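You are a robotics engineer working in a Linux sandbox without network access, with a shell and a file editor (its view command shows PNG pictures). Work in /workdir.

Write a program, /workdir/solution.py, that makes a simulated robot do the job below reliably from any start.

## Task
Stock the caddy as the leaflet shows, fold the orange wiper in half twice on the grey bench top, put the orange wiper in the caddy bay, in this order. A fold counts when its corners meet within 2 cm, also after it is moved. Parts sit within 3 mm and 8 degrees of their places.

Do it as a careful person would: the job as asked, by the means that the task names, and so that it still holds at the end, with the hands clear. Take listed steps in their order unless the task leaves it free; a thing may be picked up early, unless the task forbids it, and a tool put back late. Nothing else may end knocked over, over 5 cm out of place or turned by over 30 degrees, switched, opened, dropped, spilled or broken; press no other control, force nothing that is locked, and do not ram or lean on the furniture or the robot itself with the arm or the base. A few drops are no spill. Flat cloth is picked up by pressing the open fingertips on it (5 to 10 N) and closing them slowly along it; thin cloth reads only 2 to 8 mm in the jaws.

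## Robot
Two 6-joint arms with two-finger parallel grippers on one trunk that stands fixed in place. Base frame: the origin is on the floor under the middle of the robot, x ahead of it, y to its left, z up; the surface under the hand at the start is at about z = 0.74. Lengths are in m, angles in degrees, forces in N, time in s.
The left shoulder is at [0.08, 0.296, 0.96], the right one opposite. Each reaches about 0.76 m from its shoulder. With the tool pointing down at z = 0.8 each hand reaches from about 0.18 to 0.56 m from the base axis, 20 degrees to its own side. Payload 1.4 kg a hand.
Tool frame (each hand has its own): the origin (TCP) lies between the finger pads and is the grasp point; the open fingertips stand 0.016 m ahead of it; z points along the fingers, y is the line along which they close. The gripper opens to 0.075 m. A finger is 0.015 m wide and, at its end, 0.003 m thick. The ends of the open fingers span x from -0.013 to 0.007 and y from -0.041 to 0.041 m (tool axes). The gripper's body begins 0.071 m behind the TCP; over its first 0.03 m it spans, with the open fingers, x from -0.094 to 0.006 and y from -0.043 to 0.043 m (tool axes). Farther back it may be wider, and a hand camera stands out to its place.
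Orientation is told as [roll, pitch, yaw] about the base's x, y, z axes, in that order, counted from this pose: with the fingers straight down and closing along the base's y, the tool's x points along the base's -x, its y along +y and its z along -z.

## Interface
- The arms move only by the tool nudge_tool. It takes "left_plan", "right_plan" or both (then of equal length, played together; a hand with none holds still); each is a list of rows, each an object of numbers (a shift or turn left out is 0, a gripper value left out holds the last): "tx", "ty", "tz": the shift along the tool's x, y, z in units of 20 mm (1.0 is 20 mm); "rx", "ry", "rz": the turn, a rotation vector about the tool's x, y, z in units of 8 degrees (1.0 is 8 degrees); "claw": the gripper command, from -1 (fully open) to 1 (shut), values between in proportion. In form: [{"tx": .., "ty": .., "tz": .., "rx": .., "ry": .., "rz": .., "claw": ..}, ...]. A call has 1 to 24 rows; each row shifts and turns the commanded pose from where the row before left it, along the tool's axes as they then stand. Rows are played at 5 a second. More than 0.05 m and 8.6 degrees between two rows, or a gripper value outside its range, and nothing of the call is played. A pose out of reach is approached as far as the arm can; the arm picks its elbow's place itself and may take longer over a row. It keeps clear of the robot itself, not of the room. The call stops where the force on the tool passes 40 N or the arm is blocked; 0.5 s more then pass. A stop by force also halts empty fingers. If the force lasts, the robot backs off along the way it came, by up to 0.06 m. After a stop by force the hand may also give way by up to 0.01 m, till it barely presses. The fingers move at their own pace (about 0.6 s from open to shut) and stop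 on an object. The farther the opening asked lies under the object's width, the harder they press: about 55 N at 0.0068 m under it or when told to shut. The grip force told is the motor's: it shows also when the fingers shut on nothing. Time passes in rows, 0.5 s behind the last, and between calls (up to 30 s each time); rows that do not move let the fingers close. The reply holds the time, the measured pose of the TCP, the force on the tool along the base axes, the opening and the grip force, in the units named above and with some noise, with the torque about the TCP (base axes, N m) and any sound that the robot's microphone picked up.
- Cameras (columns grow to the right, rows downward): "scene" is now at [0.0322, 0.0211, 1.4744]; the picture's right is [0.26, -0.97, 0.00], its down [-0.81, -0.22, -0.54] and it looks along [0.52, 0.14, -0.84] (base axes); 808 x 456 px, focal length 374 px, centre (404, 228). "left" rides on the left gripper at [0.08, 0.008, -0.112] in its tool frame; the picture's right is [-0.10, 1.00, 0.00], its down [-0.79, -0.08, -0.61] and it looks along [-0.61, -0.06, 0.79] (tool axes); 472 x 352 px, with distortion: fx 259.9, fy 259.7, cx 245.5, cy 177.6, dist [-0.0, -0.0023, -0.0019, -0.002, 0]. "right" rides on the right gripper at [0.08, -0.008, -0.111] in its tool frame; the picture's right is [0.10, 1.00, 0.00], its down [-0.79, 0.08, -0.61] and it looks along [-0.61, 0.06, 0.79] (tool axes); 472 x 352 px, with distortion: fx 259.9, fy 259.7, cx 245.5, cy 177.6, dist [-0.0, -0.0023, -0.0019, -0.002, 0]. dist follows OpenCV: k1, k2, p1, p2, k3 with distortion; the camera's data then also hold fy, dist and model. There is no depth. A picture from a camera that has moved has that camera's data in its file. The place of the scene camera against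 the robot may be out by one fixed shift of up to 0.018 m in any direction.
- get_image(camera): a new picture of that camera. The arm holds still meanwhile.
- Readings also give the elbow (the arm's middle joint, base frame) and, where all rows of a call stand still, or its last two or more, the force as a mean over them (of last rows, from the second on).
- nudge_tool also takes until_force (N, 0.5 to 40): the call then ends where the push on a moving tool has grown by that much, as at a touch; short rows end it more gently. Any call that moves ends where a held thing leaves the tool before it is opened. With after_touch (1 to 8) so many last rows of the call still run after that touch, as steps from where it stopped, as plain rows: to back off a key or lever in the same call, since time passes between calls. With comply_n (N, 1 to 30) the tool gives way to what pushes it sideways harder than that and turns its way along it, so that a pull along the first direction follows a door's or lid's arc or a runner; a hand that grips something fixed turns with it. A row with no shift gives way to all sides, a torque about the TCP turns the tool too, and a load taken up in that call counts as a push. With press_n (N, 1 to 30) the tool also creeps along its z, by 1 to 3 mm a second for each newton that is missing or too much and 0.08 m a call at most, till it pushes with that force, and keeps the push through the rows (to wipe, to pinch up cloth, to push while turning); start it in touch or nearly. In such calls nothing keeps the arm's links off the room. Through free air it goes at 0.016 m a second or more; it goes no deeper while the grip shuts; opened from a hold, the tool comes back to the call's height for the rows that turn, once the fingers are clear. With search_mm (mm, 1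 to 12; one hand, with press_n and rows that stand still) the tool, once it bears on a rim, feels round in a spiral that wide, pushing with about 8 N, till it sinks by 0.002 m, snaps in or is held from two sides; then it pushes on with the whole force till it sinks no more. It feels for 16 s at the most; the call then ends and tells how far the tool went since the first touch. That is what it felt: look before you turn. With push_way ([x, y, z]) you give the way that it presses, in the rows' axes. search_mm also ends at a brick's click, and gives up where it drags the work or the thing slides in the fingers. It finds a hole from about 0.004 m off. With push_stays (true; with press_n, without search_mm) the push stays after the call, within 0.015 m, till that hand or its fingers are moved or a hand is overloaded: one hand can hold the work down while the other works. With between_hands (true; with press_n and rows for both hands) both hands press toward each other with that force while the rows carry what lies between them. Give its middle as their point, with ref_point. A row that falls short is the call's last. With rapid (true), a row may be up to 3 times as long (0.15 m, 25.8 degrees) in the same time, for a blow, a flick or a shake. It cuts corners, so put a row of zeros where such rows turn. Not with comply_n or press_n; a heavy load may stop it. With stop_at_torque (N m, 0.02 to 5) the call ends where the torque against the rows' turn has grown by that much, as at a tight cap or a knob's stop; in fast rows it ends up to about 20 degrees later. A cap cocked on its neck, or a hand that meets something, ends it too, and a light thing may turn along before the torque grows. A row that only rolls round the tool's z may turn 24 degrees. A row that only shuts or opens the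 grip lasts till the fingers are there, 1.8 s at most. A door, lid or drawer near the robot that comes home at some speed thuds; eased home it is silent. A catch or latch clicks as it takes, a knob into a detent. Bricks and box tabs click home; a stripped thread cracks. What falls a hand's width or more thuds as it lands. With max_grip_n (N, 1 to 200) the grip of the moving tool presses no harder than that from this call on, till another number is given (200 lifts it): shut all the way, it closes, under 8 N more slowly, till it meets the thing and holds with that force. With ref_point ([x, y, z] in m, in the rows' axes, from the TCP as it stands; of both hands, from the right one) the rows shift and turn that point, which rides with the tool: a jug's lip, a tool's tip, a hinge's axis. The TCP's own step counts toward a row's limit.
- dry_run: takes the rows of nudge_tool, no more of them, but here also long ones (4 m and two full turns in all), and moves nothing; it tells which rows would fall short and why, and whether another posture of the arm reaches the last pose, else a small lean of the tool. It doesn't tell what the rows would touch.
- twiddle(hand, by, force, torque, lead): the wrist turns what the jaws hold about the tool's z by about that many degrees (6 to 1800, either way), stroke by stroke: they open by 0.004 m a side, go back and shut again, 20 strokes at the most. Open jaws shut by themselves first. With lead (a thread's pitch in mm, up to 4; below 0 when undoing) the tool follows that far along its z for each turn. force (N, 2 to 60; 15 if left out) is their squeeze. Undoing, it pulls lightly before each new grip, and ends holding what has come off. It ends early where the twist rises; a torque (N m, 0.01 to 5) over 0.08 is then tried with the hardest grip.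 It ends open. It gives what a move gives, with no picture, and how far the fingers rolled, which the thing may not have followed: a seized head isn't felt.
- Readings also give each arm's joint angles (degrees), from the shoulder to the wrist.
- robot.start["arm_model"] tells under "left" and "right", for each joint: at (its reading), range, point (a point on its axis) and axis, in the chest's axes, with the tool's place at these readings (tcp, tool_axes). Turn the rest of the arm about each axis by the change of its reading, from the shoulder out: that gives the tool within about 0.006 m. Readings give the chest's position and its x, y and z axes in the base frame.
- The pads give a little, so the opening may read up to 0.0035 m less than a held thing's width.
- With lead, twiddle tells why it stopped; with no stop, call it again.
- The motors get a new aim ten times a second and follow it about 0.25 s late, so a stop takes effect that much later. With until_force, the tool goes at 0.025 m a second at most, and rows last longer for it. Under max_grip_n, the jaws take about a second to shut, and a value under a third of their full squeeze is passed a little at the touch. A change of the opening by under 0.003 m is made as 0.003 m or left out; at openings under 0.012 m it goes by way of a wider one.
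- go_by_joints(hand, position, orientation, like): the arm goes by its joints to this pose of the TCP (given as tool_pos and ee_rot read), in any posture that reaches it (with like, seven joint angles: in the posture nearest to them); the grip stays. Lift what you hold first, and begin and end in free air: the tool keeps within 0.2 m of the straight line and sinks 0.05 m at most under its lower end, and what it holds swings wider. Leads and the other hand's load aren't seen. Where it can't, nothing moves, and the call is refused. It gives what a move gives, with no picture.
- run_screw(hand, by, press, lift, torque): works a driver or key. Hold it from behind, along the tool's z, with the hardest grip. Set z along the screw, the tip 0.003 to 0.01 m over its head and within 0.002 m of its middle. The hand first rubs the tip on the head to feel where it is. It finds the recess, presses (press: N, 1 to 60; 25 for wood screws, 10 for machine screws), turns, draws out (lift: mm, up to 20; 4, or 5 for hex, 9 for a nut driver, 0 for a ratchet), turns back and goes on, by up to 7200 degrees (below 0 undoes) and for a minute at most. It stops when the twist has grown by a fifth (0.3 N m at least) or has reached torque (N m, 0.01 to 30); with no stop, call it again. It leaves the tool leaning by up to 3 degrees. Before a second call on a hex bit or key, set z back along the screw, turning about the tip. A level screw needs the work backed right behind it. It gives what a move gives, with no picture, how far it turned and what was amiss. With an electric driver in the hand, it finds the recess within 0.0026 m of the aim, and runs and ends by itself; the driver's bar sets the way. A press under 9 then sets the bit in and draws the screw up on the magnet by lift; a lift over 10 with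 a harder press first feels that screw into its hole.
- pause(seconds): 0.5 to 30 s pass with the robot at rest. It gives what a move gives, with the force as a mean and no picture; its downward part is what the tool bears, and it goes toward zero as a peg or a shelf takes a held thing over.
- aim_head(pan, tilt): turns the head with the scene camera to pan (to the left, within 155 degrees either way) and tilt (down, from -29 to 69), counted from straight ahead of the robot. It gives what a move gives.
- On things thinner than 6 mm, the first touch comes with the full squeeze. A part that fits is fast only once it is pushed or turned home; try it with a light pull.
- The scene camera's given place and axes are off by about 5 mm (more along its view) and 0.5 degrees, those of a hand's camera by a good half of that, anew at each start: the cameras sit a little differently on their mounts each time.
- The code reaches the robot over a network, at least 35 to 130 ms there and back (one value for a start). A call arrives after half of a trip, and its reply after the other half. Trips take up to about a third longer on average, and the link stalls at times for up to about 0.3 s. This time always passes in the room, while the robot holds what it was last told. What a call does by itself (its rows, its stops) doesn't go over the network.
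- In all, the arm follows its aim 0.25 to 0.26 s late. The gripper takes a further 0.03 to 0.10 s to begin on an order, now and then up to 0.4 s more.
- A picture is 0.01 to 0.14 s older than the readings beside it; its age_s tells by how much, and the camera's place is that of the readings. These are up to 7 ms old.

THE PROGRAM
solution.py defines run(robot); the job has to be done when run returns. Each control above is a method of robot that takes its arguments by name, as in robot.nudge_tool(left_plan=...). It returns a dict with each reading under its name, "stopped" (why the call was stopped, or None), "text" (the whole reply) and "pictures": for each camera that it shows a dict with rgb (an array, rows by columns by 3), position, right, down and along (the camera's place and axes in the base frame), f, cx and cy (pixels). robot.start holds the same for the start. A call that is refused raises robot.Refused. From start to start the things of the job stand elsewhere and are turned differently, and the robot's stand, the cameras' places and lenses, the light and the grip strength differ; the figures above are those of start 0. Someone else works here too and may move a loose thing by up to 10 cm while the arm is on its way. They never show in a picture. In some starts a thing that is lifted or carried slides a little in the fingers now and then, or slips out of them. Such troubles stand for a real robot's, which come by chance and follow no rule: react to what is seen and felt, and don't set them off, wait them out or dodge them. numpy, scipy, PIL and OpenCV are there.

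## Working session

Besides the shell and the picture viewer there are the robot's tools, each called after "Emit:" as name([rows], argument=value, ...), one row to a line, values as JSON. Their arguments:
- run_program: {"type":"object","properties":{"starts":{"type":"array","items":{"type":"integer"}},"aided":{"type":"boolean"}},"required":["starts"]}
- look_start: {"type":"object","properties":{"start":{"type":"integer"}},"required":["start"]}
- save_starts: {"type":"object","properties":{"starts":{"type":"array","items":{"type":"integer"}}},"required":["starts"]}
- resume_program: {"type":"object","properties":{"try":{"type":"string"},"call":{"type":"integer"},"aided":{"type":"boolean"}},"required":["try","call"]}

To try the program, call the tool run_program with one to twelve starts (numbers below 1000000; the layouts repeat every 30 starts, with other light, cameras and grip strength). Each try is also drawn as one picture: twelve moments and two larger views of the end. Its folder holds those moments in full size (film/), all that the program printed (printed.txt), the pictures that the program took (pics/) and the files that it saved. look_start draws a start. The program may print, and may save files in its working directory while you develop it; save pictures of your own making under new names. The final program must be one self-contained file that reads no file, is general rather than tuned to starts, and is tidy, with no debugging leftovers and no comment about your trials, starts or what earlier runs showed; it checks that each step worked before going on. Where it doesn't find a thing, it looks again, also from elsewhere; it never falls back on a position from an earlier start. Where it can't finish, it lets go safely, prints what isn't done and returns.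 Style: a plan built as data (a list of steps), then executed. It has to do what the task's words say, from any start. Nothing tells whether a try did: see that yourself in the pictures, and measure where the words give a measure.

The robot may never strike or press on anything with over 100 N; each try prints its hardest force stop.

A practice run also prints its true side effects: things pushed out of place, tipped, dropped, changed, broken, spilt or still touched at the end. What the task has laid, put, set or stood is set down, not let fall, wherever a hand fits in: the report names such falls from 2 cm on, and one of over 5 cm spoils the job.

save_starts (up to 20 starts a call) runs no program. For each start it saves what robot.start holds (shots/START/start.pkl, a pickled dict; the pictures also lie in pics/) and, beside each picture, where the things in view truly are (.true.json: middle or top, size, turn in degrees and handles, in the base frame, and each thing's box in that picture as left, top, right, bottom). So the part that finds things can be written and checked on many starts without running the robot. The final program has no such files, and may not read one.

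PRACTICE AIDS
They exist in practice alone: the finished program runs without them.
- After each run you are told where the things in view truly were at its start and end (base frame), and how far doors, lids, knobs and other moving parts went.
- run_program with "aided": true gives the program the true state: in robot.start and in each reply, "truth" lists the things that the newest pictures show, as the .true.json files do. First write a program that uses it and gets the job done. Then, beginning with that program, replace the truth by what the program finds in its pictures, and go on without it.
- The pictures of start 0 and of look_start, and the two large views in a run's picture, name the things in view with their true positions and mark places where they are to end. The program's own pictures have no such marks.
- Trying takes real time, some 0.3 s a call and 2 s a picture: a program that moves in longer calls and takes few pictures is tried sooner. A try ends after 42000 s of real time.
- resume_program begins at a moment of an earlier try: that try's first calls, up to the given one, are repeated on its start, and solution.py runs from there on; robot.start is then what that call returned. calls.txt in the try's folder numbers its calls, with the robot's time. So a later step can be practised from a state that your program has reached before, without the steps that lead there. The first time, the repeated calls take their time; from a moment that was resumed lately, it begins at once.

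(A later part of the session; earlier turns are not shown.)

```bash
cd /workdir/dev; cat src/10_arm.py src/40_room.py
```

```text
# ---------------------------------------------------------------- the arms

SIDE = {"left": 1.0, "right": -1.0}
SHOULDER_OUT, UPPER_ARM, FOREARM, WRIST, HAND, TCP_ASIDE = 0.02, 0.264, 0.2522, 0.074, 0.1666, 0.044
FOREARM_BEND = np.radians(13.76)
JOINT_RANGE = np.array([[-148, 173], [-88, 118], [2, 175], [-88, 88], [2, 178], [-118, 118]], float)
PLAY = 0.16
# For each joint: the angle that its friction makes it trail by, and its stiffness in N m per radian.
FRICTION = np.array([0.22, 0.68, 0.52, 0.25, 0.24, 0.28])
STIFFNESS = np.array([80.0, 80.0, 80.0, 11.0, 11.0, 10.0])
FULL_OPENING = 0.075
FINGER_END = np.array([0.0, 0.0, 0.016])
CAMERA_PLACE = np.array([0.08, 0.0, -0.112])
# A finger from its tip up: z, the x of its sloping edge, its thickness.
FINGER_SHAPE = [(0.014, -0.010, 0.003), (0.005, -0.018, 0.004), (-0.005, -0.027, 0.005), (-0.015, -0.036, 0.007),
                (-0.027, -0.047, 0.012), (-0.040, -0.060, 0.017), (-0.057, -0.090, 0.023)]


def arm_root(hand):
    return np.array([0.06, 0.3 * SIDE[hand], 0.96])


def solve_arm(hand, points, axes):
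    """Joint angles for tool points and axes, and the length that the arm has to spare."""
    side = SIDE[hand]
    tool_x, tool_z = axes[..., :, 0], axes[..., :, 2]
    wrist = points - TCP_ASIDE * tool_x - HAND * tool_z - arm_root(hand)
    swing = heading_of(wrist)
    out, across = level(swing), level(swing + 90)
    pitch = np.arctan2((tool_z * out).sum(-1), tool_z[..., 2] + 0 * swing) % (2 * np.pi)
    far = (wrist * out).sum(-1) - WRIST * np.sin(pitch) - SHOULDER_OUT
    high = wrist[..., 2] - WRIST * np.cos(pitch)
    span = np.hypot(far, high)
    bend = np.arccos(np.clip((span**2 - UPPER_ARM**2 - FOREARM**2) / (2 * UPPER_ARM * FOREARM), -1, 1))
    shoulder = np.arctan2(far, high) - np.arctan2(FOREARM * np.sin(bend), UPPER_ARM + FOREARM * np.cos(bend))
    elbow = bend + FOREARM_BEND
    rest_x = np.cos(pitch)[..., None] * out - np.sin(pitch)[..., None] * UP
    twist = np.arctan2((np.cross(rest_x, tool_x) * tool_z).sum(-1), (rest_x * tool_x).sum(-1))
    sideways = np.pi / 2 + side * np.arcsin(np.clip((tool_z * across).sum(-1), -1, 1))
    angles = [-side * np.radians(swing), shoulder, elbow, pitch - shoulder - elbow, sideways, -side * twist]
    return np.degrees(np.stack(angles, -1)), UPPER_ARM + FOREARM - span


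def in_reach(hand, points, axes, spare=0.012, room=4.0):
    angles, left_over = solve_arm(hand, points, axes)
    inside = (angles > JOINT_RANGE[:, 0] + room) & (angles < JOINT_RANGE[:, 1] - room)
    return inside.all(-1) & (left_over > spare)


def joints_at(hand, pose):
    return solve_arm(hand, pose[:3, 3], pose[:3, :3])[0]


def arm_points(hand, angles):
    """The shoulder, the elbow and the two wrist points at these joint angles."""
    out = level(-SIDE[hand] * angles[..., :1])
    pitches = np.cumsum(np.radians(angles[..., 1:4]), -1) - [0, FOREARM_BEND, 0]
    links = (np.sin(pitches)[..., None] * out + np.cos(pitches)[..., None] * UP) * [[UPPER_ARM], [FOREARM], [WRIST]]
    return np.cumsum(np.concatenate([arm_root(hand) + SHOULDER_OUT * out, links], -2), -2)


def pose_at(hand, angles):
    side = SIDE[hand]
    points = arm_points(hand, angles)
    sideways, twist = np.radians(angles[4:])
    along, across = unit(points[3] - points[2]), level(90 - side * angles[0])
    tool_z = np.sin(sideways) * along - side * np.cos(sideways) * across
    rest_x = np.cross(across, along)
    tool_x = np.cos(twist) * rest_x - side * np.sin(twist) * np.cross(tool_z, rest_x)
    axes = np.stack([tool_x, np.cross(tool_z, tool_x), tool_z], 1)
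    return pose_of(points[3] + HAND * tool_z + TCP_ASIDE * tool_x, axes)


def hand_balls(hand, opening):
    """Balls that fill the hand, in the tool's frame: rows of x, y, z and radius."""
    balls = []
    for z, far_x, thick in FINGER_SHAPE:
        for x in np.linspace(0.007 - thick / 2, far_x + thick / 2, 2 + int((0.007 - far_x) / 0.014)):
            balls += [(x, side * (opening + thick) / 2, z, thick / 2) for side in (-1, 1)]
    balls += [(x, y, -0.076, 0.014) for x in (-0.082, -0.044, -0.006) for y in (-0.034, -0.011, 0.011, 0.034)]
    balls += [(-TCP_ASIDE, 0, z, 0.032) for z in (-0.11, -0.14, -0.17)]
    balls += [(x, 0.004 * SIDE[hand], -0.118, 0.008) for x in (0.005, 0.025, 0.045, 0.06)]
    return np.array(balls + [(0.084, 0.008 * SIDE[hand], -0.117, 0.019)])


def lowest_of(pose):
    """The height of the open hand's lowest point."""
    balls = hand_balls("left", FULL_OPENING)
    return (carry(pose, balls[:, :3])[:, 2] - balls[:, 3]).min()


def reading_error(hand, read, errors, slack=0.0):
    """The motion that takes a pose as read to the real one.

    errors holds six joint offsets and the small motion by which the arm's root is off; slack is
    where the first joint stands in its play. The other joints sag under the arm's weight.
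    """
    angles = joints_at(hand, read)
    points = arm_points(hand, angles)
    out = (points - points[0]) @ level(-SIDE[hand] * angles[0])
    sag = [slack, 0.45 * out[1:].sum(), 0, 3.8 * (out[3] - out[2]), -0.2 * np.tanh((angles[4] - 90) / 15), 0]
    root = pose_of(arm_root(hand))
    real = root @ small_motion(errors[6:]) @ between(root, pose_at(hand, angles + errors[:6] + sag))
    return real @ np.linalg.inv(pose_at(hand, angles))


def give_under(hand, angles, force):
    """By how much the joints give way when the fingertips press with a force."""
    tips = [carry(pose_at(hand, angles + turn), FINGER_END) for turn in np.r_[np.zeros((1, 6)), 0.01 * np.eye(6)]]
    return np.degrees((tips[1:] - tips[0]) @ force / np.radians(0.01) / STIFFNESS)


@dataclass
class Arm:
    """What is known of one arm: its readings, its fitted errors and how it is commanded.

    The command lies beyond the aimed joint angles by lag, which overcomes the joints' friction.
    """

    hand: str
    errors: np.ndarray = field(default_factory=lambda: np.zeros(12))
    camera_error: np.ndarray = field(default_factory=lambda: np.eye(4))
    lag: np.ndarray = field(default_factory=lambda: np.zeros(6))
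    aim: np.ndarray = None
    command: np.ndarray = None
    read: np.ndarray = None
    angles: np.ndarray = None
    force: np.ndarray = None
    opening: float = FULL_OPENING
    slack: float = 0.0

    def take(self, reply, way=()):
        """Take over the readings after the arm has come along a way of joint angles."""
        roll, pitch, yaw = reply[f"{self.hand}_ee_rot"]
        self.read = tool_pose(reply[f"{self.hand}_tool_pos"], yaw, -pitch, roll)
        angles = joints_at(self.hand, self.read)
        if self.angles is not None:
            between_ends = [each[0] for each in way if abs(each[0] - angles[0]) > 0.5]
            for change in np.diff([self.angles[0], *between_ends, angles[0]]):
                self.slack = np.clip(self.slack - change, -PLAY, PLAY)
        self.angles = angles
        self.force = np.array(reply.get(f"{self.hand}_mean force", reply[f"{self.hand}_contact_force"]))
        self.opening = reply[f"{self.hand}_opening"]

    def rebase(self, lag):
        """Reckon the command anew from the readings."""
        self.aim, self.lag = self.angles, lag
        self.command = pose_at(self.hand, self.angles + lag)

    def steps(self, poses, forces):
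        """For each pose as read: the aim, the lag and the command that presses with a force."""
        aim, lag = self.aim, self.lag
        for pose, force in zip(poses, forces):
            before, aim = aim, joints_at(self.hand, pose)
            lag = np.clip(lag + 10 * (aim - before), np.minimum(lag, -FRICTION), np.maximum(lag, FRICTION))
            give = 0 if force is None else give_under(self.hand, aim, force)
            yield aim, lag, pose_at(self.hand, aim + lag + give)

    def error_at(self, read):
        return reading_error(self.hand, read, self.errors, self.slack)

    def as_read(self, real):
        read = real
        for _ in range(3):
            read = np.linalg.solve(self.error_at(read), real)
        return read

    @property
    def pose(self):
        return self.error_at(self.read) @ self.read

    @property
    def point(self):
        return self.pose[:3, 3]

    @property
    def balls(self):
        return balls_at(self.hand, self.pose, self.opening)


def claw_for(opening):
    return float(np.clip(1 - 2 * opening / FULL_OPENING, -1, 1))


def row_between(start, end):
    six = six_of(between(start, end))
    values = np.r_[six[:3] / 0.02, np.degrees(six[3:]) / 8]
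    return dict(zip(("tx", "ty", "tz", "rx", "ry", "rz"), values.tolist()))


def spread(starts, goals, step, turn):
    """Equally many evenly spaced poses for several hands, from their starts to their goals."""
    gaps = np.array([gap(start, goal) for start, goal in zip(starts, goals)])
    count = max(1, int(np.ceil((gaps / [step, turn]).max() - 1e-6)))
    return [[blend(start, goal, (k + 1) / count) for k in range(count)] for start, goal in zip(starts, goals)]


class Rig:
    """The robot, moved and read in corrected poses."""

    def __init__(self, robot):
        self.robot = robot
        self.arms = {hand: Arm(hand) for hand in SIDE}
        self.scene_error = np.eye(4)
        self.take(robot.start)
        for arm in self.arms.values():
            arm.rebase(arm.lag)

    def take(self, reply, ways=None):
        for hand, arm in self.arms.items():
            arm.take(reply, (ways or {}).get(hand, ()))
        return reply

    def play(self, ways, openings=None, forces=None, rest=0, **options):
        """Take hands through equally many poses as read; tells why it stopped, if it did.

        openings and forces hold, for some of the hands, one value for each pose.
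        """
        openings, forces = openings or {}, forces or {}
        steps = {hand: list(self.arms[hand].steps(way, forces.get(hand, [None] * len(way)))) for hand, way in ways.items()}
        plans, lasts = {hand: [] for hand in ways}, [self.arms[hand].command for hand in ways]
        for index, commands in enumerate(zip(*([command for _, _, command in each] for each in steps.values()))):
            for hand, last, poses in zip(ways, lasts, spread(lasts, commands, 0.049, 8.5)):
                jaws = {"claw": claw_for(openings[hand][index])} if hand in openings else {}
                plans[hand] += [{**row_between(*pair), **jaws} for pair in zip([last] + poses, poses)]
            lasts = commands
        before = {hand: self.arms[hand].angles for hand in ways}
        total = len(next(iter(plans.values()))) + rest
        for part in np.array_split(np.arange(total), -(-total // 24)):
            rows = {f"{hand}_plan": [(plan + [{}] * rest)[k] for k in part] for hand, plan in plans.items()}
            reply = self.robot.nudge_tool(**rows, **options)
            stopped = reply["stopped"] or ("out of reach" if "out of reach" in reply["text"] else None)
            if stopped:
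                break
        self.take(reply, {hand: [aim for aim, _, _ in each] for hand, each in steps.items() if not stopped})
        for hand, each in steps.items():
            arm = self.arms[hand]
            arm.aim, arm.lag, arm.command = each[-1]
            dbg_move(self, hand, reply, options)  #dbg
            if stopped:
                arm.rebase(np.zeros(6))
            elif hand not in forces:
                moved = (np.abs(arm.angles - before[hand]) > 0.1) & (np.abs(arm.lag) >= FRICTION)
                lag = np.clip(joints_at(hand, arm.command) - arm.angles, -1.6 * FRICTION, 1.6 * FRICTION)
                arm.rebase(lag + 0.25 * moved * (np.sign(arm.lag) * FRICTION - lag))
        return stopped

    def glide(self, ways, step=0.038, jaws=None, **options):
        """Take hands through equally many poses as read, in steps of a length; jaws tells their openings."""
        fine = {hand: [pose_at(hand, self.arms[hand].aim)] for hand in ways}
        for goals in zip(*ways.values()):
            for hand, poses in zip(ways, spread([each[-1] for each in fine.values()], goals, step, min(7.0, 400 * step))):
                fine[hand] += poses
        openings = {hand: [opening] * len(fine[hand]) for hand, opening in (jaws or {}).items()}
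        return self.play({hand: poses[1:] for hand, poses in fine.items()}, openings, **options)

    def move(self, ways, **options):
        return self.glide({hand: [self.arms[hand].as_read(pose) for pose in way] for hand, way in ways.items()},
                          **options)

    def shift(self, shifts, **options):
        return self.move({hand: [shifted(self.arms[hand].pose, by)] for hand, by in shifts.items()}, **options)

    def settle(self, poses, within=0.001, tries=3, **options):
        """Move hands to poses, and again where they have come to rest beside them."""
        for _ in range(tries):
            off = {hand: [pose] for hand, pose in poses.items()
                   if (np.array(gap(self.arms[hand].pose, pose)) > (within, 0.7)).any()}
            if off:
                halves = {hand: [blend(self.arms[hand].pose, way[0], 0.6)] + way for hand, way in off.items()}
                self.move(halves, **options)

    def press(self, ways, forces, openings=None, **options):
        """Take hands through poses in touch with something, one row each, while they press with forces."""
        return self.play({hand: [self.arms[hand].as_read(pose) for pose in way] for hand, way in ways.items()},
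                         openings, forces, **options)

    def swing(self, goals, **options):
        """Take hands to poses by turning their joints evenly, never sinking below both ends."""
        ways = {}
        for hand, goal in goals.items():
            arm = self.arms[hand]
            last = arm.as_read(goal)
            way = [pose_at(hand, arm.aim + share * (joints_at(hand, last) - arm.aim)) for share in (0.25, 0.5, 0.75)]
            floor = min(lowest_of(arm.read), lowest_of(last))
            ways[hand] = [shifted(pose, UP * max(0, floor - lowest_of(pose))) for pose in way] + [last]
        return self.glide(ways, **options)

    def look(self, camera):
        view = View(self.robot.get_image(camera=camera)["pictures"][camera])
        if camera == "scene":
            view.pose = view.given @ self.scene_error
        else:
            arm = self.arms[camera]
            view.read, view.slack, view.tool, view.opening = arm.read, arm.slack, arm.pose, arm.opening
            view.pose = arm.error_at(arm.read) @ view.given @ arm.camera_error
        view.arms_in_view = [arm.balls for hand, arm in self.arms.items() if hand != camera]
        dbg_view(self, camera, view)  #dbg
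        return view

    def look_round(self):
        return [self.look(camera) for camera in ("scene", *SIDE)]


# ---------------------------------------------------------------- keeping clear

# Balls along an arm: shares of shoulder, elbow and the two wrist points, and the radius.
ARM_BALLS = np.array([(0, 1 - s, s, 0, 0.045) for s in np.linspace(0, 1.06, 6)] + [(0, 0, 0.3, 0.7, 0.042)])
WRIST_MOTOR = 0.055, 0.03
TRUNK = (-0.3, -0.44, 0.825), (0.166, 0.44, 0.94)
# The leaflet's frame stands in the middle of its lower edge and leans back with it.
LEAFLET_LEAN, LEAFLET_BOX = 35.0, ((0, -0.215, -0.02), (0.3, 0.215, 0.33))
TWEAKS = np.array(list(product(range(-70, 71, 10), range(-70, 71, 10), (-30, 0, 30))), float)


def other(hand):
    return "left" if hand == "right" else "right"


def box_distance(points, low, high):
    outside = np.maximum(np.subtract(low, points), points - high)
    return np.linalg.norm(np.maximum(outside, 0), axis=-1) + np.minimum(outside.max(-1), 0)


def arm_balls(hand, points, axes, opening):
    """Middles and radii of balls that fill hand and arm at these tool points and axes."""
    balls = hand_balls(hand, opening)
    joints = arm_points(hand, solve_arm(hand, points, axes)[0])
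    root, _, first, second = np.moveaxis(joints, -2, 0)
    motor = second + WRIST_MOTOR[0] * unit(np.cross(second - first, np.cross(UP, root - arm_root(hand))))
    middles = [points[..., None, :] + balls[:, :3] @ np.swapaxes(axes, -1, -2), ARM_BALLS[:, :4] @ joints, motor[..., None, :]]
    return np.concatenate(middles, -2), np.r_[balls[:, 3], ARM_BALLS[:, 4], WRIST_MOTOR[1]]


def balls_at(hand, pose, opening=0.04):
    return arm_balls(hand, pose[:3, 3], pose[:3, :3], opening)


def balls_apart(balls, others):
    """The least gap between an arm in many postures and the other one, with the berth that the robot keeps."""
    (middles, radii), (other_middles, other_radii) = balls, others
    berth = np.select([radii > 0.04, radii > 0.025], [0.02, 0.008])
    gaps = (cdist(middles.reshape(-1, 3), other_middles) - other_radii - berth).min(1)
    return (gaps.reshape(middles.shape[:-1]) - radii - berth).min(-1)


@dataclass
class Room:
    """What stands on and around the bench."""

    caddy: np.ndarray
    front: float
    wall: float
    leaflet: np.ndarray
    parts: dict = field(default_factory=dict)
    goes: list = field(default_factory=list)

    def distance(self, points, but=None):
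        """How far points are from everything other than the bench top."""
        local = carry(np.linalg.inv(self.caddy), points)
        outer = box_distance(local, np.r_[-CADDY_HALF, 0], np.r_[CADDY_HALF, DECK_Z])
        bay = box_distance(local - BAY_MIDDLE, (-BAY_HALF, -BAY_HALF, 0), (BAY_HALF, BAY_HALF, 2))
        gaps = [np.maximum(outer, -bay), self.wall - points[..., 1], box_distance(points, *TRUNK),
                box_distance(carry(np.linalg.inv(self.leaflet), points), *LEAFLET_BOX)]
        return np.min(gaps + [part.distance(points) for kind, part in self.parts.items() if kind != but], 0)

    def clearance(self, balls, but=None):
        """The least gap that balls leave; the fingers' small ones may come down to the bench."""
        middles, radii = balls
        above = np.where(radii > 0.0075, middles[..., 2] - BENCH_Z, np.inf)
        return (np.minimum(self.distance(middles, but), above) - radii).min(-1)


def crowding(gaps, wanted):
    """A cost that is nothing at the wanted gap and steep toward no gap."""
    return 30 * (np.maximum(wanted - gaps, 0) / wanted) ** 2 + 300 * (gaps < 0.15 * wanted)


def plan_track(room, hand, wishes, others, opening, free_end, berth, stiffness):
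    """Poses that keep the wished fingertip places, turned as little as reach and clearance need.

    The first wish is where the hand is; others lists the other arm's balls at each wish.
    stiffness tells how much a turn about each of the base's axes counts.
    """
    turns = Rotation.from_rotvec(TWEAKS, degrees=True).as_matrix()
    changes = cdist(TWEAKS, TWEAKS, "sqeuclidean") / 20**2
    sizes = TWEAKS**2 @ stiffness / 35**2
    total, layers = np.where(sizes > 0, np.inf, 0), []
    for wish, beside in zip(wishes[1:], others[1:]):
        axes = turns @ wish[:3, :3]
        points = tip_of(wish) - tip_in(axes)
        fits = in_reach(hand, points, axes, spare=0.012, room=6)
        costs = sizes + 2000 + 5000 * np.maximum(0.012 - solve_arm(hand, points, axes)[1], 0)
        if fits.any():
            balls = arm_balls(hand, points[fits], axes[fits], opening)
            costs[fits] = (sizes[fits] + crowding(room.clearance(balls), 0.02 + berth)
                           + crowding(balls_apart(balls, beside) - 0.01, 0.025 + 2 * berth))
        through = total[:, None] + changes
        layers.append((through.argmin(0), points, axes))
        total = through.min(0) + costs
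    choice, track = total.argmin() if free_end else sizes.argmin(), []
    dbg('track', hand, len(wishes), round(total[choice], 1))  #dbg
    for before, points, axes in reversed(layers):
        track.insert(0, pose_of(points[choice], axes[choice]))
        choice = before[choice]
    return track


def plan_tracks(rig, room, wishes, jaws, *how):
    """Tracks for one hand or both through equally many wished poses."""
    count = len(next(iter(wishes.values())))
    tracks = {hand: [arm.pose] + list(wishes.get(hand, [arm.pose] * count)) for hand, arm in rig.arms.items()}
    for hand in wishes:
        beside = [balls_at(other(hand), pose) for pose in tracks[other(hand)]]
        widest = max(rig.arms[hand].opening, jaws.get(hand, 0))
        tracks[hand][1:] = plan_track(room, hand, tracks[hand], beside, widest, *how)
    balls = {hand: [balls_at(hand, pose, rig.arms[hand].opening) for pose in track] for hand, track in tracks.items()}
    for gaps in [list(map(balls_apart, *balls.values()))] + [list(map(room.clearance, balls[hand])) for hand in wishes]:
        if min(gaps) < min(gaps[0] - 0.003, 0.0):
            dbg('gaps', np.round(gaps, 3))  #dbg
            raise Trouble("there is no free way for the arms")
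    return {hand: tracks[hand][1:] for hand in wishes}


def follow(rig, room, wishes, free_end=True, stiffness=(1, 1, 1), **options):
    """Take hands through wished poses; where the robot refuses a posture, go on with a wider berth."""
    for berth in (0.0, 0.015, 0.03):
        tracks = plan_tracks(rig, room, wishes, options.get("jaws", {}), free_end, berth, stiffness)
        stopped = rig.move(tracks, **options)
        if stopped != "out of reach":
            break
        done = np.argmin(sum(cdist([tip_of(pose) for pose in way], [tip_of(rig.arms[hand].pose)])
                             for hand, way in wishes.items()))
        wishes = {hand: way[done:] for hand, way in wishes.items()}
    if stopped or max(gap(rig.arms[hand].pose, track[-1])[0] for hand, track in tracks.items()) > 0.045:
        raise Trouble(f"a move was cut short ({stopped or 'out of reach'})")


def heading_for(hand, pose):
    """The tool's heading if it were stood upright, counted from the way that its arm points."""
    x, z = pose[:3, 0], pose[:3, 2]
    radial = heading_of(pose[:3, 3] - arm_root(hand))
    return radial + wrapped(heading_of(-x - x[2] / (1 - z[2]) * (z - UP)) - radial)


def turning(hand, start, end, share):
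    """Axes part of the way between two poses, going round by the side that the wrist allows."""
    first, last = heading_for(hand, start), heading_for(hand, end)
    untwisted = blend(start @ turn_about_z(first), end @ turn_about_z(last), share)
    return (untwisted @ turn_about_z(-first - share * (last - first)))[:3, :3]


def tip_in(axes):
    """The point between the fingertips' rear edges, at the height of their lowest point, from the TCP."""
    return axes @ (FINGER_END + [0.007, 0, 0]) - UP * 0.015 * np.maximum(axes[..., 2:, 0], 0)


def tip_of(pose):
    return pose[:3, 3] + tip_in(pose[:3, :3])


def at_tip(tip, axes):
    return pose_of(tip - tip_in(axes), axes)


def arch(hand, start, end, height, count=8):
    """Wished poses that rise to a height, cross over and come down."""
    first, last = tip_of(start), tip_of(end)
    tops = [at_height(tip, max(tip[2], height)) for tip in (first, last)]
    shares = np.linspace(0, 1, count - 1)
    return [at_tip(tops[0] + share * (tops[1] - tops[0]), turning(hand, start, end, share)) for share in shares] + [end]


def travel(rig, room, goals, height=BENCH_Z + 0.13, **options):
    """Take hands to poses: over an arch of a height, or directly where they are close by."""
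    gaps = np.array([gap(rig.arms[hand].pose, goal) for hand, goal in goals.items()])
    close_by = (gaps < (0.06, 50)).all()
    ways = {hand: arch(hand, rig.arms[hand].pose, goal, 0 if close_by else height, 3 if close_by else 8) for hand, goal in goals.items()}
    follow(rig, room, ways, free_end=False, **options)
```

```bash
cd /workdir/dev; cat src/20_view.py src/25_things.py src/60_wiper.py; cat c49.py; cat c50t.py; cat B.sh; cat dbg.py
```

```text
# ---------------------------------------------------------------- pictures


class View:
    """A picture without lens distortion, and the pose of its camera."""

    def __init__(self, picture):
        self.focal = np.array([picture["f"], picture.get("fy", picture["f"])])
        self.centre = np.array([picture["cx"], picture["cy"]])
        self.rgb = picture["rgb"].astype(np.float32)
        if "dist" in picture:
            matrix = np.r_[np.c_[np.diag(self.focal), self.centre], [UP]]
            maps = cv2.initUndistortRectifyMap(matrix, np.asarray(picture["dist"], float), None, matrix,
                                               self.rgb.shape[1::-1], cv2.CV_32FC1)
            self.rgb = cv2.remap(self.rgb, *maps, cv2.INTER_LINEAR, borderMode=cv2.BORDER_REPLICATE)
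        axes = np.stack([picture["right"], picture["down"], picture["along"]], 1)
        self.given = self.pose = pose_of(picture["position"], Rotation.from_matrix(axes).as_matrix())
        self.read = self.slack = self.tool = self.opening = None
        self.arms_in_view = []

    @property
    def eye(self):
        return self.pose[:3, 3]

    @cached_property
    def smooth(self):
        return blurred(self.rgb, 0.7)

    def project(self, points, pose=None):
        pose = self.pose if pose is None else pose
        local = (np.asarray(points) - pose[:3, 3]) @ pose[:3, :3]
        return local[..., :2] / np.maximum(local[..., 2:], 1e-3) * self.focal + self.centre

    def rays(self, pixels):
        flat = (np.asarray(pixels, float) - self.centre) / self.focal
        return unit(np.concatenate([flat, np.ones_like(flat[..., :1])], -1) @ self.pose[:3, :3].T)

    def on_plane(self, pixels, z):
        rays = self.rays(pixels)
        return self.eye + rays * (z - self.eye[2]) / np.minimum(rays[..., 2:], -1e-3)

    def inside(self, pixels, border=2):
        return ((pixels >= border) & (pixels < np.array(self.rgb.shape[1::-1]) - 1 - border)).all(-1)

    def hidden(self, points):
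        """Which points an arm may hide, other than the one that carries the camera."""
        rays, hidden = unit(points - self.eye), np.zeros(points.shape[:-1], bool)
        for middles, radii in self.arms_in_view:
            ahead = rays @ (middles - self.eye).T
            aside = ((middles - self.eye) ** 2).sum(1) - ahead**2
            hidden |= ((aside < (1.3 * radii + 0.005) ** 2) & (ahead > 0)
                       & (ahead < np.linalg.norm(points - self.eye, axis=-1, keepdims=True))).any(-1)
        return hidden

    def sample(self, pixels, image=None):
        image = self.rgb if image is None else image
        places = pixels.reshape(-1, pixels.shape[-2], 2).astype(np.float32)
        values = cv2.remap(image, places, None, cv2.INTER_LINEAR, borderMode=cv2.BORDER_REPLICATE)
        return values.reshape(pixels.shape[:-1] + image.shape[2:])


class Chart:
    """A level grid of cells; rows run along the base's x, columns along its y."""

    def __init__(self, low, high, cell):
        self.low, self.cell = np.array(low[:2], float), cell
        self.shape = tuple(np.ceil((np.array(high[:2]) - self.low) / cell).astype(int) + 1)

    def points(self, z):
        places = self.place(np.moveaxis(np.indices(self.shape), 0, -1))
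        return np.concatenate([places, np.full(self.shape + (1,), z)], -1)

    def place(self, cells):
        return self.low + np.asarray(cells) * self.cell

    def cells(self, points):
        return (np.asarray(points)[..., :2] - self.low) / self.cell

    def read(self, values, points, outside=0.0):
        cells = np.moveaxis(self.cells(points), -1, 0)
        return ndimage.map_coordinates(values.astype(float), cells, order=1, cval=outside)


def blurred(image, sigma):
    return cv2.GaussianBlur(image.astype(np.float32), (0, 0), sigma)


def tint(rgb):
    """Colour without brightness."""
    logs = np.log(np.asarray(rgb, np.float32) + 20)
    return logs - logs.mean(-1, keepdims=True)


def largest_patch(mask, within=True):
    """The patch of a mask that has most cells within another."""
    labels = ndimage.label(mask)[0]
    counts = np.bincount(labels[mask & within], minlength=1)
    return mask & (labels == counts.argmax())


def peaks(scores, places):
    """Where each row of scores is highest, between the evenly spaced places; how high; if inside."""
    best = np.clip(scores.argmax(1), 1, len(places) - 2)
    before, top, after = (scores[np.arange(len(best)), best + k] for k in (-1, 0, 1))
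    share = np.clip((before - after) / np.minimum(2 * (before - 2 * top + after), -1e-6), -1, 1)
    return places[best] + share * (places[1] - places[0]), top, (top >= before) & (top >= after)


def image_normals(view, points, tangents, pose=None):
    """Pixels of points on a curve and the curve's unit normals in the picture."""
    pixels = view.project(points, pose)
    along = view.project(points + 1e-4 * tangents, pose) - pixels
    return pixels, unit(np.stack([along[..., 1], -along[..., 0]], -1))


# ---------------------------------------------------------------- the caddy and its parts

CADDY_HALF = np.array([0.15, 0.10])
DECK_Z = BENCH_Z + 0.024
BAY_Z = BENCH_Z + 0.004
BAY_MIDDLE, BAY_HALF = np.array([-0.05, 0.0, 0.0]), 0.096

# How the parts' paints look beside a bench top of (128, 128, 128).
PAINTS = {
    "orange": (175, 90, 25), "blue": (40, 75, 160), "yellow": (180, 140, 20), "white": (195, 188, 180),
    "pink": (185, 90, 125), "brown": (125, 72, 38), "green": (18, 100, 35), "black": (35, 34, 34),
    "red": (145, 22, 22), "purple": (85, 40, 125), "gold": (165, 125, 35), "beige": (165, 145, 115),
    "lens": (140, 160, 170),
}


@dataclass(frozen=True)
class Kind:
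    """A part as the leaflet shows it: the step it goes in at, its socket and its shape.

    The shape lists height, radius (both in mm) and the paint of the band that ends there,
    from the foot up; the body's straight side is its first band after the foot's taper.
    """

    name: str
    step: int
    row: int
    column: int
    ring: float
    shape: tuple
    label: tuple = (0, 0)

    @property
    def socket(self):
        """The socket's mouth in the caddy's frame."""
        return np.array([(0.121, 0.072)[self.row], 0.037 * (2 - self.column), DECK_Z])

    @cached_property
    def heights(self):
        return np.array([band[0] for band in self.shape]) / 1000

    @cached_property
    def radii(self):
        return np.array([band[1] for band in self.shape]) / 1000

    @property
    def paint(self):
        return self.shape[2][2]

    @property
    def radius(self):
        return self.radii[2]

    @property
    def length(self):
        return self.heights[-1]

    def radius_at(self, heights):
        return np.interp(heights, self.heights, self.radii)


def body(paint, radius, height):
    return (0, radius - 2.5, None), (4, radius, paint), (height, radius, paint)


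def brush(handle, bristles):
    return body(handle, 9, 49) + ((55, 6.5, handle), (63, 6.2, None), (81, 7.5, bristles), (82, 6.5, bristles),
                                  (82, 0, bristles))


def gauge(paint):
    return body(paint, 7, 45) + ((48, 4.5, paint), (48, 2.4, paint), (65, 2.4, None), (65, 0, None))


KINDS = [
    Kind("oil bottle", 2, 0, 0, 0.0168, body("orange", 14, 52) + (
        (61, 7.5, "orange"), (69, 7.5, "red"), (71, 3, "red"), (88, 1.2, "red"), (88, 0, "red")), (22, 43)),
    Kind("spirit bottle", 2, 0, 1, 0.0158, body("blue", 13, 54) + (
        (62, 7.5, "blue"), (75, 7.5, "white"), (75, 0, "white")), (22, 43)),
    Kind("grease pot", 2, 0, 2, 0.0158, body("yellow", 13, 39) + (
        (39, 13.5, "yellow"), (49, 13.5, "yellow"), (49, 0, "yellow")), (19, 37)),
    Kind("polish bottle", 3, 0, 3, 0.0147, body("white", 12, 49) + (
        (56, 7.5, "white"), (69, 7.5, "black"), (69, 0, "black")), (24, 40)),
    Kind("swab tube", 3, 0, 4, 0.0127, body("pink", 10, 70) + (
        (70, 10.5, "pink"), (80, 10.5, "white"), (80, 0, "white")), (28, 55)),
    Kind("brass brush", 4, 1, 0, 0.0117, brush("brown", "gold")),
    Kind("go gauge", 4, 1, 1, 0.0097, gauge("green")),
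    Kind("loupe", 4, 1, 2, 0.0137, body("black", 11, 42) + ((42, 9.5, "black"), (42, 0, "lens"))),
    Kind("no-go gauge", 5, 1, 3, 0.0097, gauge("red")),
    Kind("bristle brush", 5, 1, 4, 0.0118, brush("purple", "beige")),
]


@dataclass
class Part:
    """Where a part is: the middle of its foot and the unit vector toward its top."""

    kind: Kind
    foot: np.ndarray
    axis: np.ndarray = field(default_factory=UP.copy)
    seated: bool = False

    @property
    def middle(self):
        return self.foot + self.axis * self.kind.length / 2

    @property
    def tilt(self):
        return np.degrees(np.arccos(np.clip(self.axis[2], -1, 1)))

    def moved(self, motion):
        return Part(self.kind, carry(motion, self.foot), motion[:3, :3] @ self.axis)

    def distance(self, points):
        """How far points lie outside the part."""
        offsets = points - self.foot
        along = offsets @ self.axis
        aside = np.sqrt(np.maximum((offsets**2).sum(-1) - along**2, 0))
        kind = self.kind
        wide = kind.radii > kind.radius - 0.001
        stages = (kind.radii.max(), kind.heights[wide].max() + 0.003), (kind.radii[4:].max(), kind.length)
        gaps = [(aside - radius, np.maximum(along - top, -along)) for radius, top in stages]
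        return np.min([np.minimum(np.maximum(a, b), 0) + np.hypot(np.maximum(a, 0), np.maximum(b, 0))
                       for a, b in gaps], 0)


def caddy_pose(x, y, heading):
    """The caddy's frame: on the floor under its middle, x toward the deck."""
    return pose_of([x, y, 0], Rotation.from_euler("z", heading, degrees=True).as_matrix())


# ---------------------------------------------------------------- seeing the wiper

WIPER_SIDE = 0.292
WIPER_Z = BENCH_Z + 0.002
WIPER_CHART = Chart((0.10, -0.85), (0.90, 0.40), 0.001)


def wiper_cover(view):
    """For each pixel the share that the wiper takes up."""
    red, green, blue = np.moveaxis(view.smooth + 5, -1, 0)
    orange = (red > 2.0 * blue) & (red > 1.45 * green) & (green > 1.27 * blue)
    core = ndimage.binary_opening(orange, np.ones((4, 4)))
    if core.sum() < 250:
        raise Trouble("the wiper is not seen")
    warm = view.rgb[..., 1] - view.rgb[..., 2]
    usual = blurred(warm * core, 4) / np.maximum(blurred(core, 4), 1e-6)
    usual = np.where(ndimage.binary_dilation(core, iterations=12), usual, np.inf)
    return np.where(core, 1, np.clip(warm / np.maximum(usual, 0.5 * np.median(warm[core])), 0, 1)).astype(np.float32)


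@dataclass
class Corner:
    """Where two straight stretches of an outline meet: their directions from there, their lengths."""

    point: np.ndarray
    ways: np.ndarray
    lengths: np.ndarray
    blunt: float
    index: int

    @property
    def angle(self):
        return np.degrees(np.arccos(self.ways[0] @ self.ways[1]))


def line_through(points):
    """The middle and direction of the line that fits points, and their greatest distance from it."""
    offsets = points - points.mean(0)
    way = np.linalg.svd(offsets, full_matrices=False)[2][0]
    return points.mean(0), way * np.sign(way @ offsets[-1]), np.abs(np.cross(offsets, way)[:, 2]).max()


def crossing(a, a_way, b, b_way):
    return a + a_way * np.cross(b - a, b_way)[2] / np.cross(a_way, b_way)[2]


class Outline:
    """The wiper's outline as if it all lay at one height, counter-clockwise from above.

    With near, it is the outline of the piece that shows most around that point.
    """

    def __init__(self, view, near=None, z=WIPER_Z):
        pixels = view.project(WIPER_CHART.points(z))
        self.seen = view.inside(pixels, 0)
        if view.tool is not None:
            self.seen &= ~cover(view, view.pose, (view.tool, view.opening), grow=3)(pixels)
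        mask = (view.sample(pixels, blurred(wiper_cover(view), 0.5)) > 0.5) & self.seen
        around = True if near is None else np.linalg.norm(WIPER_CHART.points(near[2]) - near, axis=-1) < 0.07
        self.mask = ndimage.binary_fill_holes(largest_patch(mask, around))
        if self.mask.sum() < 1000:
            raise Trouble("the wiper is not on the bench")
        border = cv2.findContours(self.mask.astype(np.uint8), cv2.RETR_EXTERNAL, cv2.CHAIN_APPROX_NONE)[0][0]
        places = ndimage.gaussian_filter1d(WIPER_CHART.place(border[:, 0, ::-1]), 1.5, axis=0, mode="wrap")
        run = np.cumsum(np.linalg.norm(places - np.roll(places, 1, 0), axis=1))
        even = np.arange(0, run[-1], 0.001)
        self.points = np.c_[np.stack([np.interp(even, run, each) for each in places.T], 1), np.full(len(even), z)]
        self.sure = WIPER_CHART.read(ndimage.minimum_filter(self.seen, 7), self.points) > 0.5
        self.sure &= ~view.hidden(self.points)
        self.area = self.mask.sum() * WIPER_CHART.cell**2
        self.middle = at_height(WIPER_CHART.place(np.argwhere(self.mask).mean(0)), z)

    def farthest(self, heading):
        return self.points[(self.points @ level(heading)).argmax()]

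    def inward_at(self, tip):
        """The heading from a tip of the outline into the cloth."""
        return heading_of(self.points[np.linalg.norm(self.points - tip, axis=1) < 0.03].mean(0) - tip)

    @cached_property
    def depth(self):
        return ndimage.distance_transform_edt(self.mask) * WIPER_CHART.cell

    @cached_property
    def corners(self):
        before, after = (unit(np.roll(self.points, shift, 0) - self.points) for shift in (20, -20))
        bend = np.degrees(np.arctan2(np.cross(-before, after)[:, 2], -(before * after).sum(1)))
        corners = []
        for index in np.flatnonzero((bend == ndimage.maximum_filter1d(bend, 41, mode="wrap")) & (bend > 45)):
            sides = [(index + way * np.arange(8, 320)) % len(bend) for way in (1, -1)]
            if not all(self.sure[side[5:22]].all() for side in sides):
                continue
            lengths = [max(n for n in range(20, 313, 4) if n == 20 or line_through(self.points[side[:n]])[2] < 0.004)
                       for side in sides]
            (a, a_way, _), (b, b_way, _) = (line_through(self.points[side[:min(n, 50)]]) for side, n in zip(sides, lengths))
            point = crossing(a, a_way, b, b_way)
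            corners.append(Corner(point, np.array([a_way, b_way]), (np.array(lengths) + 8) / 1000,
                                  np.linalg.norm(self.points - point, axis=1).min(), index))
        return corners

    @cached_property
    def frame(self):
        """The corners of the four straight lines that fit best, counter-clockwise."""
        corners = np.c_[cv2.boxPoints(cv2.minAreaRect(self.points[:, :2].astype(np.float32))), [self.middle[2]] * 4]
        corners = corners[np.argsort(heading_of(corners - self.middle))]
        for reach in (0.04, 0.015, 0.008):
            lines = []
            for start, side in zip(corners, np.roll(corners, -1, 0) - corners):
                share = (self.points - start) @ side / (side @ side)
                near = (np.abs(share - 0.5) < 0.42) & (np.abs(np.cross(self.points - start, unit(side))[:, 2]) < reach)
                lines.append(line_through(self.points[near])[:2] if near.sum() > 20 else (start, unit(side)))
            corners = np.array([crossing(*lines[k - 1], *lines[k]) for k in range(4)])
        return corners

    def misfit(self, length, width):
        """By how much the outline departs from a rectangle of this size."""
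        sides = np.roll(self.frame, -1, 0) - self.frame
        lengths = np.linalg.norm(sides, axis=1)
        outside = np.cross(self.points[:, None] - self.frame, unit(sides))[..., 2].max(1)
        skew = abs(unit(sides[0] - sides[2]) @ (sides[1] - sides[3])) / 2
        dbg('misfit', lengths, round(outside.max(), 4), round(outside.min(), 4), round(skew, 4))  #dbg
        return max(min(np.abs(lengths - np.roll([length, width] * 2, k)).max() for k in (0, 1)),
                   outside.max(), -outside.min() / 2, skew / 2)


def corners_seen(views, near, inward, within):
    """The square corners that pictures show near a point, with the cloth on their inward side."""
    corners = []
    for view in views:
        with suppress(Trouble):
            found = [corner for corner in Outline(view, near).corners if np.linalg.norm(corner.point - near) < within
                     and abs(corner.angle - 90) < 30 and unit(corner.ways.sum(0)) @ unit(inward) > 0.8]
            dbg('seen', view.n, [(c.point[:2], round(c.angle), c.lengths, round(c.blunt, 3)) for c in found])  #dbg
            corners += found
    return corners


STEPS=[('spread',spread_wiper,lies_flat),('fold1',fold_first,lies_halved),('fold2',fold_second,lies_quartered),('stow',stow_wiper,lies_in_bay)]
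def cloth_loop(rig,room,index,until):
    o=survey(rig,'start')
    while _D.time<until:
        name,do,check=STEPS[index]
        top=index
        try:
            do(rig,room,o); park(rig,room)
        except Trouble as e:
            dbg('TROUBLE',name,e); let_go(rig,room); top=max(index-1,0)
        o=survey(rig,name)
        if name=='fold1': SE('')
        holding=next((k for k in range(top,-1,-1) if STEPS[k][2](room,o)),-1)
        dbg('RESULT',room.goes[-1].replace(' ','') if name=='spread' else name,holding==index)
        index=holding+1
        if index==4: dbg('DONE'); return
def run(robot):
    rig,caddy=dev_setup(robot); room=dev_room(caddy)
    cloth_loop(rig,room,0,600)
STEPS=[('spread',spread_wiper,lies_flat),('fold1',fold_first,lies_halved),('fold2',fold_second,lies_quartered),('stow',stow_wiper,lies_in_bay)]
def cloth_loop(rig,room,index,steps):
    attempt=0; o=survey(rig,'start'); dbg('ready',index and STEPS[index-1][2](room,o))
    for _ in range(steps):
        name,do,check=STEPS[index]
        top=index
        try:
            do(rig,room,o,attempt); park(rig,room)
        except Trouble as e:
            dbg('TROUBLE',name,e); let_go(rig,room); top=max(index-1,0)
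        attempt+=name=='spread'
        o=survey(rig,name)
        if name=='fold1': SE('')
        holding=next((k for k in range(top,-1,-1) if STEPS[k][2](room,o)),-1)
        dbg('RESULT',name,holding==index)
        if holding<index and name!="spread": return
        index=holding+1
        if index==4: return
def run(robot):
    rig,caddy=dev_setup(robot,park=False); room=dev_room(caddy); rig.look('scene'); room=dev_room(caddy)
    cloth_loop(rig,room,ARGS)
def unfold(*a): raise SystemExit
#!/bin/bash
# B.sh template 'args' [start] [lib]
cd /workdir/dev; (cat ${4:-c43lib.py}; sed "s/ARGS/$2/" $1) > cur.py; python3 build.py cur.py ${3:-25}
# ---- dev only
import pickle as _pk, time as _time, os as _os
np.set_printoptions(precision=4, suppress=True, linewidth=200)
class _D: n=0; t0=_time.time(); truth={}; calls=0; time=0; on=True; last=None; tag=''
def dbg(*a):
    if _D.on: print(f'[{_time.time()-_D.t0:.0f}s c{_D.calls} t{_D.time}]',*a,file=open('log.txt','a'))
    else: print(*a)
def dbg_move(rig,hand,reply,options):
    arm=rig.arms[hand]
    print(f'c{_D.calls} t{reply["time"]}',hand,'at',arm.point,'off',np.round((arm.read[:3,3]-pose_at(hand,arm.aim)[:3,3])*1e3,1),np.round(arm.angles-arm.aim,2),'F',arm.force,'open',arm.opening,options,reply['stopped'],
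          [l for l in reply['text'].split('\n') if not l.startswith(('left_','right_','time:','chest','head pan')) and 'joints allow' not in l],file=open('moves.txt','a'))
def dbg_view(rig,camera,view):
    d=dict(vars(view)); d['rgb']=np.clip(np.round(view.rgb),0,255).astype(np.uint8)
    view.n=_D.n
    _pk.dump(dict(view=d,cam=camera,truth=_D.truth,calls=_D.calls),open(f'v{_D.n:03d}_{camera}.pkl','wb')); _D.n+=1
def dbg_save(name,**k):
    if _D.on: _pk.dump(k,open(f's{_D.n:03d}_{name}.pkl','wb'))
def dbg_img(name,im):
    if _D.on: cv2.imwrite(f'i{_D.n:03d}_{name}.png',np.clip(im,0,255).astype(np.uint8)[...,::-1])
class Rec:
    def __init__(s,r):
        s._r=r; s.start=r.start; s.Refused=r.Refused; s._t(r.start)
    def _t(s,rep):
        _D.last=rep; _D.time=rep.get('time',_D.time)
        _D.truth={**_D.truth,**{t['name']:t for t in rep.get('truth') or []}}
    def __getattr__(s,n):
        def f(**k):
            rep=getattr(s._r,n)(**k); _D.calls+=1; s._t(rep); return rep
        return f
def load_view(f):
    d=_pk.load(open(f,'rb')); v=View.__new__(View); vars(v).update(d['view']); v.rgb=v.rgb.astype(np.float32); v.truth=d['truth']; v.cam=d['cam']; v.calls=d['calls']; return v
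def start_sig(robot):
    p=robot.start['pictures']; return tuple(np.round(np.r_[p['scene']['position'],robot.start['head pan, tilt']],3).tolist())
def dev_setup(robot,park=True):
    rig=Rig(robot); sig=start_sig(robot) if 'left' in robot.start.get('pictures',{}) else None
    if park:
        rig.swing({h:park_pose(h) for h in SIDE}); rig.take(robot.aim_head(pan=0,tilt=57))
    if sig in _CAL or (sig is None and _USE):
        c=_CAL[sig or _USE]
        for h,a in rig.arms.items(): a.errors,a.camera_error=map(np.array,c['arms'][h])
        rig.scene_error=np.array(c['scene']); caddy=np.array(c['caddy'])
    else:
        view=rig.look('scene'); seen=find_caddy(view)
        caddy=calibrate(rig,dev_room(seen))
        rig.scene_error=fit_scene_camera(view,caddy,seen)
    dbg_save('cal',sig=sig,caddy=caddy,arms={h:(a.errors,a.camera_error) for h,a in rig.arms.items()},scene=rig.scene_error)
    _D.caddy=caddy
    return rig,caddy
def mine(points): return np.array(points)
def W(tag=''):
    if 'orange wiper' not in _D.truth: return
    w=_D.truth['orange wiper']; c=mine(w['own_corners']); dbg('wiper',tag,np.round(c,3).tolist(),w['lies_open'],w['top_z'],'sides',np.round(np.linalg.norm(c-np.roll(c,1,0),axis=1),3)); return c
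def dev_room(caddy):
    cx,cy=caddy[:2,3]
    lx,ly=_D.truth['leaflet']['centre'][:2] if 'leaflet' in _D.truth else (cx+0.35,cy-0.08)
    return Room(caddy,cx-0.19,cy+0.385,pose_of([lx,ly,BENCH_Z])@turn_about_z(_D.truth['leaflet']['yaw']+90 if 'leaflet' in _D.truth else 0)@small_motion([-0.097,0,0,0,np.radians(LEAFLET_LEAN),0]),{**{k:Part(k,at_height(carry(caddy,k.socket),BAY_Z)) for k in KINDS},**{k.name:Part(k,at_height(_D.truth[k.name]['centre'],BENCH_Z)) for k in KINDS if k.name in _D.truth}})
def FE(tag):
    c=W(tag)
    if c is None: return
    d=lambda i,j:np.linalg.norm(c[i]-c[j]); dbg(tag,'fold1 err',np.round(min([d(0,1),d(2,3)],[d(0,3),d(1,2)],key=max),4),'all',round(max(d(i,j) for i in range(4) for j in range(i)),4))
def survey(rig,tag):
    o=Outline(rig.look('scene')); dbg('#',tag,round(o.area,4)); dbg('tips',[(np.round(c.point[:2],3).tolist(),round(c.angle),c.lengths.tolist(),round(float(c.blunt),3)) for c in o.corners]); FE('# '+tag); return o
def SE(tag):
    c=W(tag)
    if c is None: return
    pairs=min([(0,1),(3,2)],[(0,3),(1,2)],key=lambda ps:max(np.linalg.norm(c[i]-c[j]) for i,j in ps))
    u=unit(at_height(c[list(pairs[0])].mean(0)-c[list(pairs[1])].mean(0),0)); u*=np.sign(u[0]); w=np.cross(u,UP)
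    dbg('strip errors (along, out)',[(np.round(c[i,:2],3).tolist(),np.round(1e3*np.array([(c[i]-c[j])@u,(c[i]-c[j])@w,c[i,2]-c[j,2]])).tolist()) for i,j in pairs])
```

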